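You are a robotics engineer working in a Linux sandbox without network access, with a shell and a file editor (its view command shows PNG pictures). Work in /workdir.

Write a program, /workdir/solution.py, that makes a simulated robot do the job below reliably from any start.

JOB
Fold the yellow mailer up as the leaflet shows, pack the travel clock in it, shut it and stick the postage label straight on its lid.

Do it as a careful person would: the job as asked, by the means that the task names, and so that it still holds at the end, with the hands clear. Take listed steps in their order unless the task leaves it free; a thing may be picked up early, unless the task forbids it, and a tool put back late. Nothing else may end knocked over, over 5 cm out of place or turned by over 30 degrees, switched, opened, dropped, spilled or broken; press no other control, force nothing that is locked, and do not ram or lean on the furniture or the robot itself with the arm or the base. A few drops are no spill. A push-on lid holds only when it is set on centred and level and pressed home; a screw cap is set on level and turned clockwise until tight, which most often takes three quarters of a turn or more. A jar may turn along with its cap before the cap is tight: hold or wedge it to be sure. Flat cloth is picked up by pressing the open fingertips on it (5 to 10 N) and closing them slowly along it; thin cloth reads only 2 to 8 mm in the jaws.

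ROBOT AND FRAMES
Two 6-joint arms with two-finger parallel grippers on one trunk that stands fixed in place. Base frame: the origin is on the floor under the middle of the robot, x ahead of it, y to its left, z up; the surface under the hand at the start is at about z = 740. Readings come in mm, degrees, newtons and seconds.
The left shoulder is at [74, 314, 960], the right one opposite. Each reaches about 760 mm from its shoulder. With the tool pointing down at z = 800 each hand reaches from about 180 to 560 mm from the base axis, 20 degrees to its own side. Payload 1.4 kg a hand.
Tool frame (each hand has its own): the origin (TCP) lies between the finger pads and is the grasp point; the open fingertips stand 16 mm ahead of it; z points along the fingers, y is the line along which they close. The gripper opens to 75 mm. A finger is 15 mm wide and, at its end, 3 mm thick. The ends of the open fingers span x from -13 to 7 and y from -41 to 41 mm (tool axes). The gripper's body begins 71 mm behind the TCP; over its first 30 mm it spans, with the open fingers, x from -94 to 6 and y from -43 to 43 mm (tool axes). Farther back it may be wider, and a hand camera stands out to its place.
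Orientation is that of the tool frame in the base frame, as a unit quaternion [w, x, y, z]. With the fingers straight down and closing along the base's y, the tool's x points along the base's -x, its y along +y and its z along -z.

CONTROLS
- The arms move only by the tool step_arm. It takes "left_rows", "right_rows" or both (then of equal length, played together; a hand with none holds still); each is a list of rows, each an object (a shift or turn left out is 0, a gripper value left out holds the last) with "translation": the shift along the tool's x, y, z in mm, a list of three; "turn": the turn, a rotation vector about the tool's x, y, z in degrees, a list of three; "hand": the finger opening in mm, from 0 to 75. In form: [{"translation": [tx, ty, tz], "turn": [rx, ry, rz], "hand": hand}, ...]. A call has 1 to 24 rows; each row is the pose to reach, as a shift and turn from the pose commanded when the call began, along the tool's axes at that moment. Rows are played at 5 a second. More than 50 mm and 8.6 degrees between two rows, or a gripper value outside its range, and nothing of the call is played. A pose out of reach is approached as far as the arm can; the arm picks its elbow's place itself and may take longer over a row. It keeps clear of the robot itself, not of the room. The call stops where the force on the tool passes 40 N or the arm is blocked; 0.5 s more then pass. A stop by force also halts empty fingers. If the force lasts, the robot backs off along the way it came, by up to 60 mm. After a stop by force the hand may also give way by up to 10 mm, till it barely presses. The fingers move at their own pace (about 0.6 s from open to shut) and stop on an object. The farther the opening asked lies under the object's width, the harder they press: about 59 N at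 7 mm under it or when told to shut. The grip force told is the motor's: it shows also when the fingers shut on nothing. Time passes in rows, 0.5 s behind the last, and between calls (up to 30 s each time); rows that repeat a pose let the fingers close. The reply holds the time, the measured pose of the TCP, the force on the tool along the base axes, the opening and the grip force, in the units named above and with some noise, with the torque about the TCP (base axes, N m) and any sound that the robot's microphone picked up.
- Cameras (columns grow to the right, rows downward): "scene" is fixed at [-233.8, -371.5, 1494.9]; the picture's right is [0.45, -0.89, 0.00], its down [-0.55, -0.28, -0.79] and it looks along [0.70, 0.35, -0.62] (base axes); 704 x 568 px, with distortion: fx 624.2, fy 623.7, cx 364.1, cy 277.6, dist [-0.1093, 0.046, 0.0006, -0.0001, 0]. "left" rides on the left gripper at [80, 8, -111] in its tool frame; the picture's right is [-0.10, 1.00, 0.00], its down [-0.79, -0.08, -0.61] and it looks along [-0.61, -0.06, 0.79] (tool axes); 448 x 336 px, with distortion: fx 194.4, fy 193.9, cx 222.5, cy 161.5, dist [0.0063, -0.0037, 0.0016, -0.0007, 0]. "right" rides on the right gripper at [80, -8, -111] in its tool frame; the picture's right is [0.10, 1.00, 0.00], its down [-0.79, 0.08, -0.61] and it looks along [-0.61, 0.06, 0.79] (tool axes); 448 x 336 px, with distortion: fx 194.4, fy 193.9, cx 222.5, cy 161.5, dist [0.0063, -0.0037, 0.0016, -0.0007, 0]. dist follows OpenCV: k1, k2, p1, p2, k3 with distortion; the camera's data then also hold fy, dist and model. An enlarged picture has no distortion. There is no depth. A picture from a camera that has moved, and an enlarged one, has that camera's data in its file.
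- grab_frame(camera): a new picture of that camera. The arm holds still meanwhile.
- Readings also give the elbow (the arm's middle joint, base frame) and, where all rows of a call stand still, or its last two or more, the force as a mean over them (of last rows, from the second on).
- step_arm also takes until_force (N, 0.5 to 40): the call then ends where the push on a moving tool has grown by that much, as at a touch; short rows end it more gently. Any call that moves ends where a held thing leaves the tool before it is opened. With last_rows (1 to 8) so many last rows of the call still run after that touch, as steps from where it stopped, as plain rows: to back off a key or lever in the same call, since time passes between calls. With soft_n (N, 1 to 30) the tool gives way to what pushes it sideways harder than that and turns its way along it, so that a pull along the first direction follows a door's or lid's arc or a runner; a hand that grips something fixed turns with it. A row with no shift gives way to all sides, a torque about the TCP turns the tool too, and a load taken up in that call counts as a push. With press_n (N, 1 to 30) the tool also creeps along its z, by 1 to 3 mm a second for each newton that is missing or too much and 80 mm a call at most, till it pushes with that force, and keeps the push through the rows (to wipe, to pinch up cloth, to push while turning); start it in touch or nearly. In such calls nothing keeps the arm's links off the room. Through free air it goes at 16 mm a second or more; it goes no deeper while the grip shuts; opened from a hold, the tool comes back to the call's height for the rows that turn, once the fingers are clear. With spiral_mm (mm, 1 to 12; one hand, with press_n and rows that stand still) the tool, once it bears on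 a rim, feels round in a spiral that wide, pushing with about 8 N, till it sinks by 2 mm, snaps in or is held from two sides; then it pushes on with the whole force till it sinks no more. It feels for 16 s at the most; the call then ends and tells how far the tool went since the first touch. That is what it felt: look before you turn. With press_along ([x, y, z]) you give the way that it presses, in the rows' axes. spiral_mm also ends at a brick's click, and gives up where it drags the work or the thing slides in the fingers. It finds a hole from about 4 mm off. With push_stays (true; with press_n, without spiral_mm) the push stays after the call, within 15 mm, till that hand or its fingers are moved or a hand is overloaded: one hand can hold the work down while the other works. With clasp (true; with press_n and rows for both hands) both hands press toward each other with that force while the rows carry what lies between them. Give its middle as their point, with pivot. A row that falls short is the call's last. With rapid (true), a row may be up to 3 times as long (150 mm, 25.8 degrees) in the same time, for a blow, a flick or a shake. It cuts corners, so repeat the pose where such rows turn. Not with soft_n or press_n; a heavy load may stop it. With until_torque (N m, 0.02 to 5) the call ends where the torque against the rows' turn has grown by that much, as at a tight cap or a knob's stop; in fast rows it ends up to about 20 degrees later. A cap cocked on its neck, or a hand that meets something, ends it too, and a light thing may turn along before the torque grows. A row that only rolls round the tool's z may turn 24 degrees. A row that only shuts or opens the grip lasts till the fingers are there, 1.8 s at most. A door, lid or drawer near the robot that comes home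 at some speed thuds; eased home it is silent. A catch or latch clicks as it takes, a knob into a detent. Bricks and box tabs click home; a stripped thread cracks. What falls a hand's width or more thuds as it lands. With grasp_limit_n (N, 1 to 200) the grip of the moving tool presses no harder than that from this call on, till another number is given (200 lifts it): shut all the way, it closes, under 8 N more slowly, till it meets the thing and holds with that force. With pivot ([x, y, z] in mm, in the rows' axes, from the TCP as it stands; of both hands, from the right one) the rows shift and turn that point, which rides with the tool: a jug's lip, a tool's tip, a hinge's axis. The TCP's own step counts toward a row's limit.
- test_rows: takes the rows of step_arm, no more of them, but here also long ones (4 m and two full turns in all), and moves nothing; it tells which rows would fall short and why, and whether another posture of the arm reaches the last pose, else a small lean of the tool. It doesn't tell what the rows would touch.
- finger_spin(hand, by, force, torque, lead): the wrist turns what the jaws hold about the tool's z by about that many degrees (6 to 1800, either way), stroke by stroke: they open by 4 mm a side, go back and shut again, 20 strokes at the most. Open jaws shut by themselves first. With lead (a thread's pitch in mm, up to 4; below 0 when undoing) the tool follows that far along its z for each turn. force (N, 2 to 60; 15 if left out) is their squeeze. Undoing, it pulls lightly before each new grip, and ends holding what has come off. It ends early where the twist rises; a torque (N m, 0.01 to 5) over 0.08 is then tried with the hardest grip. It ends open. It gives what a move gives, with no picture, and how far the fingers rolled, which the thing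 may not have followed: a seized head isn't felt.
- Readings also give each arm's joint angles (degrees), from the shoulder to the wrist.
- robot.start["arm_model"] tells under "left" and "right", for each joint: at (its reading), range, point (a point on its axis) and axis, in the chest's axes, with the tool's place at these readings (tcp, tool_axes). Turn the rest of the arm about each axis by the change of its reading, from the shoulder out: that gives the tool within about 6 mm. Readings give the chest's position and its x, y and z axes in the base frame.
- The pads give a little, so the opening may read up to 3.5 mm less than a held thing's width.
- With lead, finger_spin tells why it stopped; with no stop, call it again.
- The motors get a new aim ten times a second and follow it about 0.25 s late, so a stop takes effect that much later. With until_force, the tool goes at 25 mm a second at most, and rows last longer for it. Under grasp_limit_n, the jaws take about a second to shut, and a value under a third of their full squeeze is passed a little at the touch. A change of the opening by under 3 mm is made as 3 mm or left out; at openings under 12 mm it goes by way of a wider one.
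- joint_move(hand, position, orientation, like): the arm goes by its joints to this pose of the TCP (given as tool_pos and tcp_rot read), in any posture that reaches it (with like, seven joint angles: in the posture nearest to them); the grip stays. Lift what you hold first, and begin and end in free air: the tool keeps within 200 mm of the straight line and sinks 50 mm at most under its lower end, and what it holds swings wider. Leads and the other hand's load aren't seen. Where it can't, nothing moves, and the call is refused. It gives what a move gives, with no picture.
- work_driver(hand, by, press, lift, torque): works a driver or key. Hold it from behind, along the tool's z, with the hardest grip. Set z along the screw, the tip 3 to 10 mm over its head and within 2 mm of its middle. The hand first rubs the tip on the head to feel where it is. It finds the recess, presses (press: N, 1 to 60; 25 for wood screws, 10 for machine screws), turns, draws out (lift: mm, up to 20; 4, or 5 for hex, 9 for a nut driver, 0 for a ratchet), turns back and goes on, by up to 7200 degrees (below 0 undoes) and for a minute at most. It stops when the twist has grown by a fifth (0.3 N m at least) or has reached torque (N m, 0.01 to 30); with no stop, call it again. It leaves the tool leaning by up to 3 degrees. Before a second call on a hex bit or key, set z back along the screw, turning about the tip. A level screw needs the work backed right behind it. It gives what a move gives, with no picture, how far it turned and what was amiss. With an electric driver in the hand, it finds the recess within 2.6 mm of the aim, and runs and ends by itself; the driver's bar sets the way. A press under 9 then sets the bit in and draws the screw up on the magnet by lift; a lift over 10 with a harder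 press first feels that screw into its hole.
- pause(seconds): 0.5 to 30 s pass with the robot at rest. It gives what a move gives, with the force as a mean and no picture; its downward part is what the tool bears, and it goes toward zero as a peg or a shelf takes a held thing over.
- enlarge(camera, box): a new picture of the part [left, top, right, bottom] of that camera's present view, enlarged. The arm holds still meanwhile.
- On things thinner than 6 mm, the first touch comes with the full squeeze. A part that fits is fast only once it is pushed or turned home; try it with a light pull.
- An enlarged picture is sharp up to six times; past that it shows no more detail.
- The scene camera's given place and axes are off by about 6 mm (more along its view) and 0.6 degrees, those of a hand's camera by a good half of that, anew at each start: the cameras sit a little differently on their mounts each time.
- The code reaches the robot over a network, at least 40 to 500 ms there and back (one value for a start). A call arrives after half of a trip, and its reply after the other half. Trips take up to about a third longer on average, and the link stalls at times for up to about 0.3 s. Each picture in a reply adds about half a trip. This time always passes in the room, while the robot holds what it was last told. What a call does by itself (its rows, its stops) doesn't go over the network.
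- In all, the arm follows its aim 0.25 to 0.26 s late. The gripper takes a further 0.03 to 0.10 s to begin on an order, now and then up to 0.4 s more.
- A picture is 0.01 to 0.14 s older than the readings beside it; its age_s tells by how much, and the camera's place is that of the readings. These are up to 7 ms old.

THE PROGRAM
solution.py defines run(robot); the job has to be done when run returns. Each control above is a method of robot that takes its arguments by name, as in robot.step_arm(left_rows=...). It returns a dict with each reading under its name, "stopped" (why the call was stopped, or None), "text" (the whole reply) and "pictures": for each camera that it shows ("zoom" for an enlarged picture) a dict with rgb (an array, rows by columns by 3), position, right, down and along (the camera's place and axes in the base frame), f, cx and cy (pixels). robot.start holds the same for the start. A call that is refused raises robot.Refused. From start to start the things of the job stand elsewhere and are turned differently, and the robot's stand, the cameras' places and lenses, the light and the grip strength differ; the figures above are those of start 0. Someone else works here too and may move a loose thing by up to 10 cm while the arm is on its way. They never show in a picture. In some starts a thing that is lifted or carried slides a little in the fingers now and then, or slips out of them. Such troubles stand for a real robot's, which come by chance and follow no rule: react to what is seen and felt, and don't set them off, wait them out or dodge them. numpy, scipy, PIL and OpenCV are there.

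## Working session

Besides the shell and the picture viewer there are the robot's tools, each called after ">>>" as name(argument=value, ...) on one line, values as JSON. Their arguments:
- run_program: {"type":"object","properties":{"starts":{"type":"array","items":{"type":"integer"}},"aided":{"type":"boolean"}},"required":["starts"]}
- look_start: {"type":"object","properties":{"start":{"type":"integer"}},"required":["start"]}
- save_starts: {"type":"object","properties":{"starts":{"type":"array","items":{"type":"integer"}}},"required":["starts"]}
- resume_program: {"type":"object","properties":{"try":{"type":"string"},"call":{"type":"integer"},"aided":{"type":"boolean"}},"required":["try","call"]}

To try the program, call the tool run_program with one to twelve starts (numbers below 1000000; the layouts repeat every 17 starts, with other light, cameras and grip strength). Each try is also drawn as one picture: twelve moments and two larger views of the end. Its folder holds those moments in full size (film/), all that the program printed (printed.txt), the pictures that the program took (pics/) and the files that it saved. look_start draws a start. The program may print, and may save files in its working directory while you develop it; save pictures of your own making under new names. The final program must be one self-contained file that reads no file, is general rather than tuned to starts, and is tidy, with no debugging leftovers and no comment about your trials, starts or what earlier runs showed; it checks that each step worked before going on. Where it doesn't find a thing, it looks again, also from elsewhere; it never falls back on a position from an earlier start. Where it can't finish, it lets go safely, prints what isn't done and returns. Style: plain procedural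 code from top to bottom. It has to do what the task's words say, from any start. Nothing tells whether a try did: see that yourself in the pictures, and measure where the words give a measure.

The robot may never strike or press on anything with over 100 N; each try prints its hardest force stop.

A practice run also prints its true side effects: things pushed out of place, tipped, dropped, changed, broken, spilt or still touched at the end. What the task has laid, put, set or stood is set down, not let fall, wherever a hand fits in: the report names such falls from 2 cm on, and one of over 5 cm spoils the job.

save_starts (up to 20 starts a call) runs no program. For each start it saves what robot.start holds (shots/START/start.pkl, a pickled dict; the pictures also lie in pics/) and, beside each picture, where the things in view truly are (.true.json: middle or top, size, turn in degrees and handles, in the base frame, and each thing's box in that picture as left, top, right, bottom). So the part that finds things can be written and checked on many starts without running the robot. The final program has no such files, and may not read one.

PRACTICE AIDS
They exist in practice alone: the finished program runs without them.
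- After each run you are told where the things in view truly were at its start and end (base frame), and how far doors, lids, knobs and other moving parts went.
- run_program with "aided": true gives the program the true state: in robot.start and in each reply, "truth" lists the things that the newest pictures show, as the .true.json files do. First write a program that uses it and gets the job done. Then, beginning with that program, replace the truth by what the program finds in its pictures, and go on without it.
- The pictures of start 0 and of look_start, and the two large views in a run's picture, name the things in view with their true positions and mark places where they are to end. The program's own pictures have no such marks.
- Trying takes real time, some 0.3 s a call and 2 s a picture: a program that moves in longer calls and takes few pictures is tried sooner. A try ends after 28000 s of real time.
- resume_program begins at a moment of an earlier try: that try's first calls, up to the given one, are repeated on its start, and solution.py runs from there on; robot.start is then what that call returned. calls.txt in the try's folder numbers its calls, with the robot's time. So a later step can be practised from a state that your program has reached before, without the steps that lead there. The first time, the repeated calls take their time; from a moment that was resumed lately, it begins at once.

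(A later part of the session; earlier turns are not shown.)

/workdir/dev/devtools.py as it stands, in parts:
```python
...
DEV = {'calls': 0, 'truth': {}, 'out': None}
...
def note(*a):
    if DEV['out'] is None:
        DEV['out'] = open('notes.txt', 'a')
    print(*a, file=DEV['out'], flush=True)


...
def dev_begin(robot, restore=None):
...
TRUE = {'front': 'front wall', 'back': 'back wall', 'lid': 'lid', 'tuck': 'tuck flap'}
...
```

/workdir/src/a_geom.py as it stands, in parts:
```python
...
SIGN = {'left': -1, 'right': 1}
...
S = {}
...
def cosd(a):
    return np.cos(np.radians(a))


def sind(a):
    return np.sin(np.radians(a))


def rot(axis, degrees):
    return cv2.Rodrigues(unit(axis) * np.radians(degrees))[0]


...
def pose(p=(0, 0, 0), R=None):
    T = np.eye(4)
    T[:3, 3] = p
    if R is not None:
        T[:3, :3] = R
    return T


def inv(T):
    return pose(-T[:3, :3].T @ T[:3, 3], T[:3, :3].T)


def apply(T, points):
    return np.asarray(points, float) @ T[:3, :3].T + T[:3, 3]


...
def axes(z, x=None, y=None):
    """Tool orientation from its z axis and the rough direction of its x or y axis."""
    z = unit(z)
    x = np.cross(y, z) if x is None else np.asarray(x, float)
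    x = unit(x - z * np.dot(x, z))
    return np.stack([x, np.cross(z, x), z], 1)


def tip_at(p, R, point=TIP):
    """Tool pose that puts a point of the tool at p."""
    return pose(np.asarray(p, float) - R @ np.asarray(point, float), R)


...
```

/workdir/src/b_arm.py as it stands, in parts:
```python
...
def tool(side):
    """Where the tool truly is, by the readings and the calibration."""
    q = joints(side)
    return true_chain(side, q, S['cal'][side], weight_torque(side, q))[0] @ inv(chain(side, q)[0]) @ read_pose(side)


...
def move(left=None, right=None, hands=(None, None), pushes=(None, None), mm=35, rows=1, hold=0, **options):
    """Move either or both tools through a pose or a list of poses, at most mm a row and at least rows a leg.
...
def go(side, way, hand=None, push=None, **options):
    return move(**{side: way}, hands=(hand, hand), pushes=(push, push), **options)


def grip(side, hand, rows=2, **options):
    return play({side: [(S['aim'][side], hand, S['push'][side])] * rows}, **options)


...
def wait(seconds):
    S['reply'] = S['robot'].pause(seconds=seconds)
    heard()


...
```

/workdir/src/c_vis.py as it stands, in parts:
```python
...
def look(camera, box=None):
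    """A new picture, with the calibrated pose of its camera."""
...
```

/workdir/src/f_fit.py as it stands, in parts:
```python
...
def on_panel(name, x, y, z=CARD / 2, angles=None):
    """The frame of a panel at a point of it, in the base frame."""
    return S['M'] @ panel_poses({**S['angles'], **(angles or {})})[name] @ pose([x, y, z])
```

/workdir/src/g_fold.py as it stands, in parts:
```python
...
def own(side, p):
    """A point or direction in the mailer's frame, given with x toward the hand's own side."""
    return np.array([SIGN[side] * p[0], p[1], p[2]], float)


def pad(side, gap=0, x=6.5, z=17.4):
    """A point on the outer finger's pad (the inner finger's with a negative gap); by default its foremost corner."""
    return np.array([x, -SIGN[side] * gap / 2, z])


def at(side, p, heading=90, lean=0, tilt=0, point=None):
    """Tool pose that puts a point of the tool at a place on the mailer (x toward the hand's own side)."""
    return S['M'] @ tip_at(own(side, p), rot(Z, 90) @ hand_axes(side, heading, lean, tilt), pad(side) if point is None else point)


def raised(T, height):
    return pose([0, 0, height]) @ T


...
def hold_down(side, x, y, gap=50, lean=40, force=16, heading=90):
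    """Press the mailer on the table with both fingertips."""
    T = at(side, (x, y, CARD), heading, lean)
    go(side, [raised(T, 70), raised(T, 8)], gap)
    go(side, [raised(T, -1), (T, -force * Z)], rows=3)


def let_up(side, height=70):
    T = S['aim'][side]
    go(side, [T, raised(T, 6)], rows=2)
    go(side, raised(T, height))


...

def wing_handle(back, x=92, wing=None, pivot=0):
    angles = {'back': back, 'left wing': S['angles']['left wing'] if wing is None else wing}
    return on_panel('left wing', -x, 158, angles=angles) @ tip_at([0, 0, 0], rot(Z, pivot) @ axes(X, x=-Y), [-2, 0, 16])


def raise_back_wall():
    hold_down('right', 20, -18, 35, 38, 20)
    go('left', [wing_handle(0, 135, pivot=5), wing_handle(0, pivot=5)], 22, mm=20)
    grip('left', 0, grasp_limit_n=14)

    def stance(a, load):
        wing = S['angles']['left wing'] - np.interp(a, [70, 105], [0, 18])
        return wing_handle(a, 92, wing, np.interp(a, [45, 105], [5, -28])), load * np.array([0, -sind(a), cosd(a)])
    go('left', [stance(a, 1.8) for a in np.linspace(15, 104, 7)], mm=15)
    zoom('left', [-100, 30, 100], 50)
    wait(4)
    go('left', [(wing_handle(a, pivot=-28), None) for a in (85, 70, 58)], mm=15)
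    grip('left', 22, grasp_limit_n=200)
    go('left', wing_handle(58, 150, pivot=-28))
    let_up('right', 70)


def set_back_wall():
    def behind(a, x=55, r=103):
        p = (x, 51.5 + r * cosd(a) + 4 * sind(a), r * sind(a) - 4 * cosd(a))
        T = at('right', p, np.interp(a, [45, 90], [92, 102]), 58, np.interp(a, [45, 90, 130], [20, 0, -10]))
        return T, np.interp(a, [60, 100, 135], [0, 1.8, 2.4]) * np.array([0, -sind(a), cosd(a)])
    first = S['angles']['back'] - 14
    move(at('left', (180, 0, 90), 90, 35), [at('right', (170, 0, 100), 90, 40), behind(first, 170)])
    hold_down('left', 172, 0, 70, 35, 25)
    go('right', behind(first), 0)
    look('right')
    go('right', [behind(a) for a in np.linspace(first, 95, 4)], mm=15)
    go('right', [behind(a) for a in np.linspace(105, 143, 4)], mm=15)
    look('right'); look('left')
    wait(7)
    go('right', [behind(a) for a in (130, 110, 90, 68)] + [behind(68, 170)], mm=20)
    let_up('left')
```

```bash
cd /workdir; ./nt; ./show - all 60-999 5 320
```

```text
runs/034_start8
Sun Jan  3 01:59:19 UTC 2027
#62 t85 L(-221.6 51.4 140.8) e(2.1 2.0 0.8) f(-0.0 -0.1 -1) o75.1 R(106.5 -89.7 89.1) e(-0.1 -0.0 -0.9) f(0.1 -0.2 1) o75.1  M 356 56 742 y-92 t0 |  
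#63 t88 L(-35.7 74.4 9.6) e(-0.7 -0.6 -1.4) f(-0.1 -0.1 1) o69.9  |  
#64 t90 L(-41.3 65.7 -6.8) e(-6.3 -9.3 -9.8) f(-0.7 -0.6 -27) o69.9  M 356 56 741 y-92 t0 |  
#65 t92 L(-40.7 64.9 -7.2) e(-5.7 -10.1 -10.2) f(-0.9 -0.7 -27) o69.9 R(47.0 -105.9 6.6) e(2.0 0.7 -1.4) f(0.1 -0.3 1) o40.0  |  
#66 t94 R(47.8 -98.5 2.7) e(2.8 2.1 2.7) f(-0.2 7.5 -3) o40.6  |  
#67 t96 R(46.5 -96.7 2.9) e(1.5 1.9 2.9) f(-3.6 9.6 -5) o40.6  | F=2 
#68 t101 L(-41.4 65.4 -7.5) e(-6.4 -9.6 -10.5) f(-0.9 -0.8 -27) o69.9 R(53.8 -3.8 16.5) e(8.8 18.9 -10.1) f(-0.2 -0.0 -0) o40.0  M 357 55 741 y-91 t0 |  
#69 t109  |  
#70 t112 R(46.6 -102.9 32.7) e(1.6 -0.4 0.1) f(-0.7 0.9 -1) o40.0  |  
#71 t114 R(216.8 8.8 139.5) e(0.3 -1.5 -0.5) f(0.1 0.1 0) o40.0  |  
#72 t116 L(-35.3 72.5 7.4) e(-0.3 -2.5 -1.6) f(0.1 0.4 0) o69.9 R(217.5 9.1 139.2) e(1.0 -1.2 -0.8) f(-0.1 -0.0 0) o40.0  M 357 55 742 y-91 t0 |  
#73 t117 L(-33.0 77.8 46.1) e(2.0 2.8 3.1) f(0.3 -0.0 -1) o69.9  |  
  fit 0.82/365 d(1.6 -0.3 0.7) F=-0/0
CHECKPOINT front call 75
#76 t120 L(-159.1 114.7 77.6) e(0.3 1.3 1.0) f(0.2 -0.0 -0) o69.9 R(60.8 130.9 89.5) e(0.8 0.9 -0.5) f(0.2 -0.1 0) o40.0  |  
#77 t122 R(32.6 132.7 10.8) e(-2.4 -2.3 -0.2) f(0.1 -0.1 0) o69.9  |  
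#78 t124 R(37.4 130.6 -1.0) e(2.4 -4.4 -4.0) f(-0.4 -0.0 -19) o69.9  |  
#79 t125 L(-124.6 154.4 8.6) e(-0.8 0.4 0.6) f(-0.0 -0.3 -0) o40.0 R(37.4 129.7 -1.8) e(2.4 -5.3 -4.8) f(-0.4 0.1 -19) o69.9  |  
#80 t127 L(-115.1 153.8 0.4) e(2.7 -0.2 0.4) f(5.5 0.0 -3) o40.6  |  
#81 t129 L(-110.9 153.6 1.9) e(4.9 -0.4 1.9) f(5.6 0.5 -0) o40.3  | lw=10 
#82 t133 L(-74.0 153.8 32.9) e(5.6 -0.2 1.3) f(2.2 1.0 -1) o40.3  | lw=98 
#83 t135 L(-130.9 151.3 14.8) e(-1.1 -2.7 -3.0) f(-0.1 -0.1 1) o40.0  | lw=48 
#84 t136 L(-130.8 155.8 70.2) e(-0.9 1.8 2.4) f(1.0 1.7 -1) o40.0  | lw=48 
#85 t138 L(-129.7 155.7 71.8) e(0.1 1.7 4.0) f(1.2 2.0 -2) o40.0 R(33.2 133.5 5.9) e(-1.8 -1.5 -3.1) f(0.4 -0.2 1) o69.9  | lw=48 
#86 t139 R(33.3 134.2 72.5) e(-1.7 -0.8 -0.5) f(0.1 -0.2 0) o69.9  | lw=48 
  fit 0.77/273 d(-1.7 0.7 0.3) lw=48/48
CHECKPOINT wing call 88
#89 t141 L(-111.5 159.8 85.1) e(0.2 1.7 3.9) f(1.2 2.0 -2) o40.0 R(14.5 -20.4 15.1) e(-1.2 -2.4 -1.0) f(0.5 0.1 1) o35.1  | lw=48 
#90 t143 R(19.7 -24.8 3.5) e(3.9 -6.8 -4.6) f(0.0 -0.1 -19) o35.1  M 358 56 741 y-91 t0 | lw=48 
#91 t145 L(-86.6 154.4 13.6) e(0.2 -1.6 0.8) f(0.1 -0.0 -0) o22.0  | lw=48 
#92 t148 L(-85.3 154.2 12.0) e(1.5 -1.8 -0.8) f(-0.7 0.0 0) o2.6  | L=-1 lw=47 
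#93 t152 L(-96.8 20.4 97.2) e(-6.1 2.3 -3.9) f(1.5 -1.4 0) o3.8 R(19.4 -28.5 3.5) e(3.7 -10.5 -4.6) f(-0.1 -0.1 -19) o35.1  M 352 58 741 y-87 t0 | B=92 L=5 lw=33  the right forearm leant on something,
#95 t157  M 351 58 741 y-87 t0 | B=92 L=5 lw=32  the right forearm leant on something, up to 6 N
#96 t159 L(-95.1 89.1 89.2) e(-7.6 -7.6 -7.6) f(1.4 1.1 0) o2.9 R(20.5 -27.2 3.4) e(4.7 -9.2 -4.7) f(-0.5 -0.1 -20) o35.1  M 353 57 741 y-88 t0 | B=53 L=1 T=-1 lw=48  the right forearm leant on someth
#97 t160 L(-93.5 93.0 92.5) e(-6.0 -3.7 -4.3) f(1.4 1.1 -0) o21.8  | B=48 L=1 T=-1 lw=48 
#98 t161 L(-127.1 59.1 119.0) e(-0.8 -1.0 -0.6) f(0.1 0.2 -0) o21.8  | B=48 lw=48 
#99 t163 R(16.1 -21.5 13.2) e(0.4 -3.5 -0.9) f(-0.0 0.1 0) o35.1  M 354 57 741 y-88 t0 | B=48 lw=48 
#100 t164 R(15.3 -16.5 79.9) e(-0.5 1.5 1.8) f(-0.8 0.2 -1) o35.1  | B=48 L=1 lw=48 
  fit 0.60/500 d(-1.1 -3.5 2.3) B=48/48 L=1/1 lw=50/48
CHECKPOINT lid call 102
#103 t168 L(-173.9 -0.7 95.0) e(1.5 -0.7 0.1) f(-0.4 0.3 0) o21.8 R(166.6 121.1 88.1) e(-1.1 -20.2 28.0) f(-4.6 4.6 -6) o35.1  | lw=48 !rlabel=0 !rfeeder=0
#104 t169 L(-165.9 0.5 16.4) e(1.6 0.5 0.5) f(-0.1 0.0 0) o69.6  | lw=48 
#105 t170 L(-169.0 -4.6 4.3) e(-1.5 -4.6 -3.5) f(-0.3 -0.2 -23) o69.6  M 354 57 742 y-88 t0 | lw=48 
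#106 t172 L(-169.7 -4.6 4.4) e(-2.2 -4.6 -3.5) f(-0.3 -0.3 -23) o69.6 R(87.9 155.6 68.4) e(35.2 14.4 8.3) f(-12.8 -0.4 -4) o0.0  | B=48 L=1 T=-1 lw=48 !rlabel=0 !rfeeder=0
#108 t175 R(52.0 43.0 106.8) e(-0.8 -2.9 -2.4) f(0.7 -1.1 0) o0.0  M 353 58 746 y-88 t3 | B=94 L=5 T=-1 lo=2 lfe=1 lw=48 rw=4 !rfeeder=0
#109 t177 R(55.0 -29.2 69.8) e(2.0 0.7 -1.5) f(-0.4 -1.6 -2) o0.0  M 353 57 742 y-88 t0 | L=11 T=-1 lfe=1 lbe=-2 lw=48 rbe=-2 rw=1 
#112 t184  | L=10 T=-1 lfe=1 lbe=-5 lw=48 rbe=-5 rw=1 
#113 t188 R(168.6 93.6 99.8) e(0.9 -1.0 -0.3) f(-0.2 0.1 -0) o0.0  | lfe=1 lbe=-1 lw=48 rbe=-1 rw=1 !rfeeder=0 !rlabel=1
#114 t190 L(-167.0 1.6 15.3) e(0.5 1.6 1.4) f(0.5 0.3 -1) o69.6 R(168.5 94.2 100.8) e(0.9 -0.3 0.6) f(-0.3 0.1 -1) o0.0  | lfe=1 lbe=-1 lw=48 rbe=-1 rw=1 
#115 t190 L(-167.1 3.1 78.8) e(0.4 3.1 0.9) f(0.4 0.4 -1) o69.6  | lfe=1 lbe=-1 lw=48 rbe=-1 rw=1 
  fit 0.65/493 d(0.5 -0.9 -0.1) B=78/ L=2/ lw=51/48 rw=5/1
CHECKPOINT back call 117
```

View /workdir/pics/m.png

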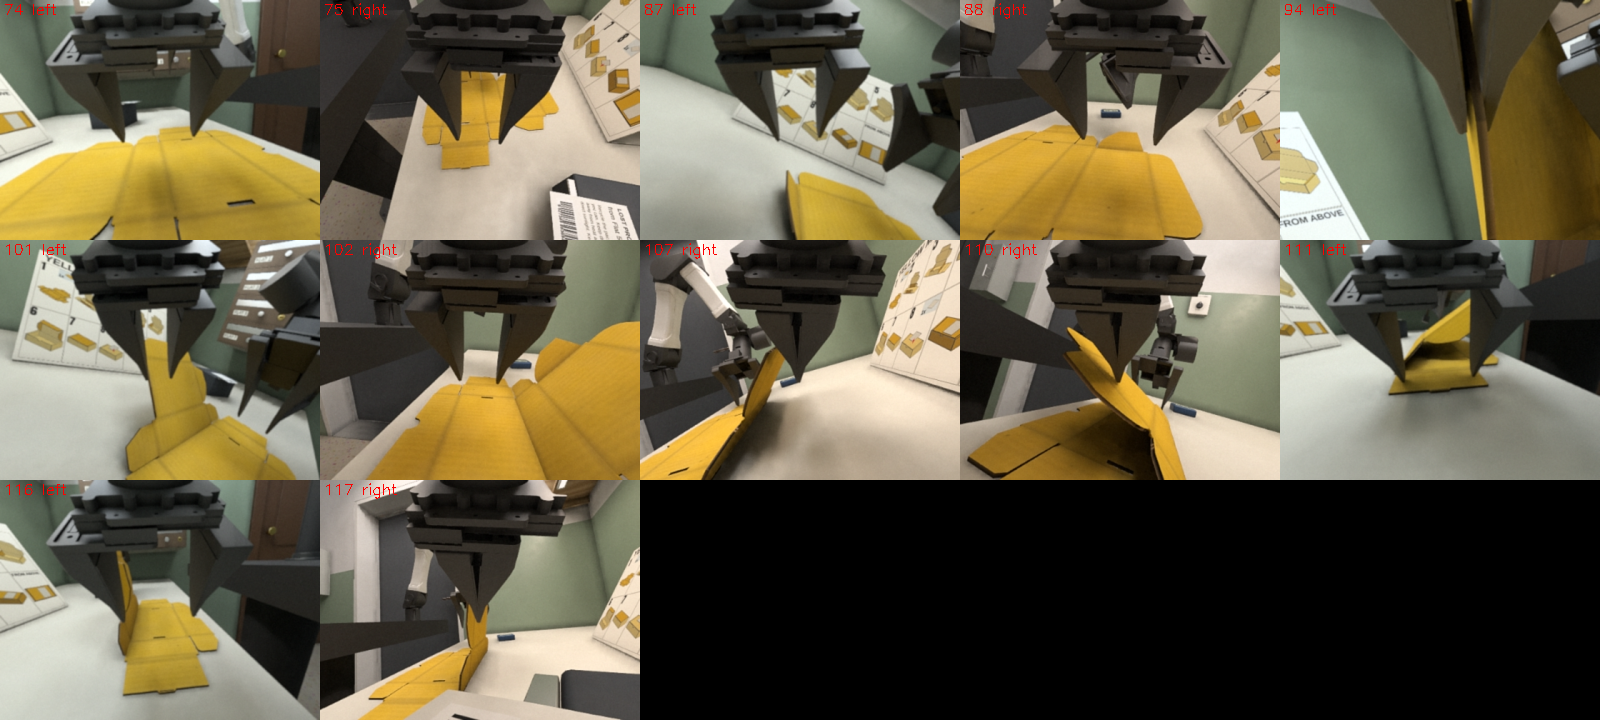

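```bash
cd /workdir; python3 - <<'EOF'
s=open('src/g_fold.py').read()
a=s.index("def wing_handle")
s=s[:a]+'''def raise_back_wall():
    def handle(a, x=92, load=0):
        T = on_panel('left wing', -x, 158, angles={'back': a}) @ tip_at([0, 0, 0], rot(Z, 4) @ axes(X, x=-Y))
        return T, load * np.array([0, -sind(a), cosd(a)])
    hold_down('right', 0, -5, 60, 38, 16)
    go('left', [handle(0, 135), handle(0)], 22, mm=20)
    grip('left', 0)
    go('left', [handle(a, load=1.8) for a in (15, 32, 50, 68)], mm=15, hold=10)
    go('left', [handle(50), handle(35)], mm=15)
    grip('left', 22)
    go('left', handle(35, 150))
    let_up('right', 90)


def set_back_wall():
    def behind(a, x=86):
        r, drop = (133, 20) if a < 90 else (113, 0)
        T = at('right', (x, 56 + r * cosd(a), r * sind(a) - drop), np.interp(a, [45, 90], [90, 100]), 38)
        return T, np.interp(a - rest, [0, 15, 100], [0, 1.6, 2.1]) * np.array([0, -sind(max(a, 90)), cosd(max(a, 90))])
    rest = S['angles']['back']
    first = pose(S['M'][:3, 1] * 16) @ behind(rest)[0]
    move(at('left', (180, 0, 90), 90, 35), [at('right', (120, 40, 120), 90, 38), pose(S['M'][:3, :3] @ [25, 0, 55]) @ first])
    hold_down('left', 172, 0, 70, 35, 25)
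    go('right', first, 0)
    look('right')
    go('right', [behind(a) for a in np.linspace(rest, 90, 5)], mm=15)
    go('right', [behind(a) for a in np.linspace(102, 148, 4)], mm=15)
    look('right'); look('left')
    wait(7)
    go('right', [(behind(a)[0], None) for a in (130, 110, 90, 68)] + [behind(68, 140)[0]], mm=20)
    let_up('left')


'''
open('src/g_fold.py','w').write(s)
EOF
cat > dev/t.py <<'EOF'
def ang(n):
    t=DEV['truth'].get('yellow mailer '+TRUE[n])
    return t['now'] if t else np.nan
def trial(side,name,x,y,heading,finger,force,down,keys):
    gap=40
    inward = finger * np.array([-cosd(heading), -sind(heading), 0])
    push = own(side, force * inward)
    def stance(past, z, lean, tilt, turn):
        T=at(side, np.array([x, y, 0]) + past * inward, heading + finger * turn, lean, finger * tilt, pad(side, finger * gap, 6.5))
        return raised(T,z)
    o='f%d d%d %s:'%(force,down,str(keys).replace(' ',''))
    def log():
        p=own(side,apply(inv(S['M'])@tool(side),pad(side,finger*gap)))-[x,y,0]
        n=own(side,(inv(S['M'])@tool(side))[:3,1]*SIGN[side]*finger)
        return ' [%.1f in%.1f z%.1f t%.0f y%.0f]'%(ang(name),p@inward,p[2],np.degrees(np.arcsin(n[2])),finger*np.degrees(np.cross(inward,n)[2]))
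    k=keys[0]
    go(side,[stance(-8,15,*k),stance(-6,6,*k)],gap)
    go(side,[stance(-6,-1,*k),stance(3,-1,*k),(stance(0,0,*k),push-down*Z)],mm=4,rows=2); o+=log()
    go(side,(stance(0,0,*keys[1]),push-down/2*Z)); o+=log()
    go(side,(stance(1,1,*keys[2]),push)); o+=log()
    note(o)
    go(side,[stance(-3,1,*keys[2]),stance(-8,3,38,20,0)],rows=2)
def run(robot):
    global heard
    dev_begin(robot,('027_start8','placed'))
    heard=lambda:None
    go('right', at('right', (110, -70, 90), 80, 10))
    hold_down('left', 35, 55, 70, 40, 30)
    for f,d in ((7,2),(7,6)):
      for a in (((0,10,10),(20,10,10),(38,26,0)),((0,4,10),(20,4,10),(38,24,0)),((0,2,5),(20,2,3),(38,18,-5)),((0,6,16),(20,6,10),(38,24,-5)),((0,-3,8),(20,0,5),(38,20,0))):
        trial('right','front',45,-100,90,-1,f,d,a)
EOF
./dry t | grep -v nan | sort | uniq -c | head; ./mk t
```

```text
      2 run:31 trial:18 !hands=10
      2 run:31 trial:18 !hands=13
      2 run:31 trial:18 !hands=8
      2 run:31 trial:19 !hands=13
      2 run:31 trial:22 !rslab=164
      1 seconds 96.8
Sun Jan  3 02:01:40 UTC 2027
```

>>> resume_program(try="027_start8", call=61, aided=true)

```text
start 8: the program ran to its end; ended at 172 s after 53 calls; force stops 1, the hardest at 40 N; side effects: lp mailer is still touched; picture: runs/035_start8/film.png
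truly, at the start (base frame, mm): yellow mailer middle [394.0, 2.0, 741.0], turned -104.0 degrees; travel clock middle [454.0, 381.0, 752.0], turned -168.0 degrees; yellow mailer inside top [398.0, 1.0, 743.0], turned -104.0 degrees; postage label middle [493.0, -245.0, 815.0], turned -107.0 degrees; yellow mailer right inner wall middle [353.0, -159.0, 741.0], turned to 0.0 degrees (shut 90.0, open 0.0); yellow mailer right wall top middle [360.0, -134.0, 741.0], turned to 0.0 degrees (shut 90.0, open 0.0); yellow mailer right front ear middle [296.0, -84.0, 741.0], turned to -0.0 degrees (shut 90.0, open 0.0); yellow mailer right outer wall middle [367.0, -107.0, 741.0], turned to -0.0 degrees (shut 90.0, open 0.0); yellow mailer right back ear middle [440.0, -120.0, 741.0], turned to 0.0 degrees (shut 90.0, open 0.0); yellow mailer front wall middle [321.0, 20.0, 741.0], turned to 0.0 degrees (shut 90.0, open 0.0); yellow mailer back wall middle [467.0, -17.0, 741.0], turned to -0.0 degrees (shut 90.0, open 0.0); yellow mailer right lid wing middle [517.0, -126.0, 741.0], turned to 0.0 degrees (shut 90.0, open 0.0); label feeder middle [532.0, -257.0, 777.0], turned -107.0 degrees; yellow mailer lid middle [539.0, -35.0, 741.0], turned to -0.0 degrees (shut 90.0, open 0.0); yellow mailer left front ear middle [348.0, 124.0, 741.0], turned to -0.0 degrees (shut 90.0, open 0.0); yellow mailer left outer wall middle [422.0, 111.0, 741.0], turned to -0.0 degrees (shut 90.0, open 0.0)
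truly, at the end (base frame, mm): yellow mailer middle [387.0, 57.0, 741.0], turned -76.0 degrees; travel clock middle [454.0, 381.0, 752.0], turned -168.0 degrees; yellow mailer inside top [391.0, 58.0, 743.0], turned -76.0 degrees; postage label middle [493.0, -245.0, 815.0], turned -107.0 degrees; yellow mailer front wall middle [314.0, 39.0, 742.0], turned to 0.0 degrees (shut 90.0, open 0.0); yellow mailer back wall middle [461.0, 75.0, 742.0], turned to 0.0 degrees (shut 90.0, open 0.0); yellow mailer left back ear middle [434.0, 178.0, 742.0], turned to 0.0 degrees (shut 90.0, open 0.0); yellow mailer left outer wall middle [361.0, 166.0, 742.0], turned to 0.0 degrees (shut 90.0, open 0.0); yellow mailer right front ear middle [340.0, -64.0, 742.0], turned to 0.0 degrees (shut 90.0, open 0.0); yellow mailer left wall top middle [355.0, 193.0, 742.0], turned to 0.1 degrees (shut 90.0, open 0.0); yellow mailer lid middle [533.0, 92.0, 742.0], turned to -0.0 degrees (shut 90.0, open 0.0); yellow mailer left lid wing middle [512.0, 184.0, 742.0], turned to 0.0 degrees (shut 90.0, open 0.0); yellow mailer left front ear middle [290.0, 144.0, 742.0], turned to 0.0 degrees (shut 90.0, open 0.0); yellow mailer left inner wall middle [348.0, 219.0, 742.0], turned to -0.0 degrees (shut 90.0, open 0.0); yellow mailer right back ear middle [484.0, -30.0, 742.0], turned to 0.1 degrees (shut 90.0, open 0.0); yellow mailer right outer wall middle [414.0, -52.0, 742.0], turned to 0.0 degrees (shut 90.0, open 0.0)
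truly, parts that move: yellow mailer right inner wall turns from 90 (shut) to 0 (open) degrees: 0 at the start, 0 to 0 on the way, -0 at the end; yellow mailer right wall top turns from 90 (shut) to 0 (open) degrees: 0 at the start, 0 to 0.2 on the way, 0.1 at the end; yellow mailer right front ear turns from 90 (shut) to 0 (open) degrees: -0 at the start, -0 to -0 on the way, 0 at the end; yellow mailer right outer wall turns from 90 (shut) to 0 (open) degrees: -0 at the start, -0 to -0 on the way, 0 at the end; yellow mailer right back ear turns from 90 (shut) to 0 (open) degrees: 0 at the start, 0 to 0.1 on the way, 0.1 at the end; yellow mailer front wall turns from 90 (shut) to 0 (open) degrees: 0 at the start, 0 to 4.6 on the way, 0 at the end; yellow mailer back wall turns from 90 (shut) to 0 (open) degrees: -0 at the start, -0 to -0 on the way, 0 at the end; yellow mailer right lid wing turns from 90 (shut) to 0 (open) degrees: 0 at the start, 0 to 0 on the way, 0 at the end
```

```bash
cd /workdir; ./nt
```

```text
runs/035_start8
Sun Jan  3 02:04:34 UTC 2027
f7 d2 ((0,10,10),(20,10,10),(38,26,0)): [0.0 in1.9 z3.0 t10 y9] [4.6 in2.4 z2.5 t10 y10] [1.8 in2.9 z3.5 t26 y1]
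STOPPED None row 6 (row 6: the arm would meet the other arm; short by 10.0 mm and 3.0 degrees)
f7 d2 ((0,4,10),(20,4,10),(38,24,0)): [0.0 in-0.5 z1.9 t4 y10] [-0.0 in4.1 z2.0 t4 y10] [0.5 in3.9 z2.4 t24 y0]
STOPPED None row 4 (row 4: the arm would meet the other arm; short by 3.0 mm and 0.0 degrees)
f7 d2 ((0,2,5),(20,2,3),(38,18,-5)): [-0.0 in5.4 z4.6 t3 y5] [-0.0 in12.6 z3.8 t4 y4] [-0.0 in46.8 z13.1 t26 y0]
STOPPED None row 6 (row 6: the arm would meet the other arm; short by 4.0 mm and 1.0 degrees)
f7 d2 ((0,6,16),(20,6,10),(38,24,-5)): [-0.0 in5.3 z4.2 t6 y15] [-0.0 in10.4 z3.1 t7 y10] [-0.0 in45.3 z5.5 t33 y0]
STOPPED None row 8 (row 8: the arm would meet the other arm; short by 11.0 mm and 0.0 degrees)
STOPPED None row 7 (row 7: the arm would meet the other arm; short by 4.0 mm and 0.0 degrees)
f7 d2 ((0,-3,8),(20,0,5),(38,20,0)): [-0.0 in12.7 z4.2 t0 y8] [-0.0 in17.7 z4.0 t2 y7] [-0.0 in18.5 z5.9 t22 y5]
STOPPED None row 4 (row 4: the arm would meet the robot's body; short by 5.0 mm and 0.0 degrees)
STOPPED stopped in row 4 (right hand): the force on the tool passed its limit at 40 N (the readings are from after the stop); the commanded pose is now the measured one 
f7 d6 ((0,10,10),(20,10,10),(38,26,0)): [-0.0 in-20.6 z2.0 t6 y8] [-0.0 in-20.3 z1.2 t5 y8] [0.0 in-17.6 z2.3 t16 y1]
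f7 d6 ((0,4,10),(20,4,10),(38,24,0)): [-0.0 in2.4 z1.9 t5 y10] [-0.0 in27.0 z2.2 t9 y12] [0.0 in42.6 z19.5 t32 y5]
f7 d6 ((0,2,5),(20,2,3),(38,18,-5)): [-0.0 in12.5 z1.8 t5 y5] [-0.0 in30.8 z2.1 t8 y5] [0.0 in47.4 z21.5 t27 y1]
f7 d6 ((0,6,16),(20,6,10),(38,24,-5)): [0.0 in4.2 z2.2 t7 y16] [-0.0 in32.3 z3.2 t12 y12] [0.0 in44.3 z19.8 t32 y1]
STOPPED None row 6 (row 6: the arm would meet the other arm; short by 18.0 mm and 4.0 degrees)
f7 d6 ((0,-3,8),(20,0,5),(38,20,0)): [-0.0 in-0.3 z6.6 t-3 y9] [-0.0 in27.5 z1.4 t5 y7] [0.0 in45.4 z10.8 t28 y5]
```

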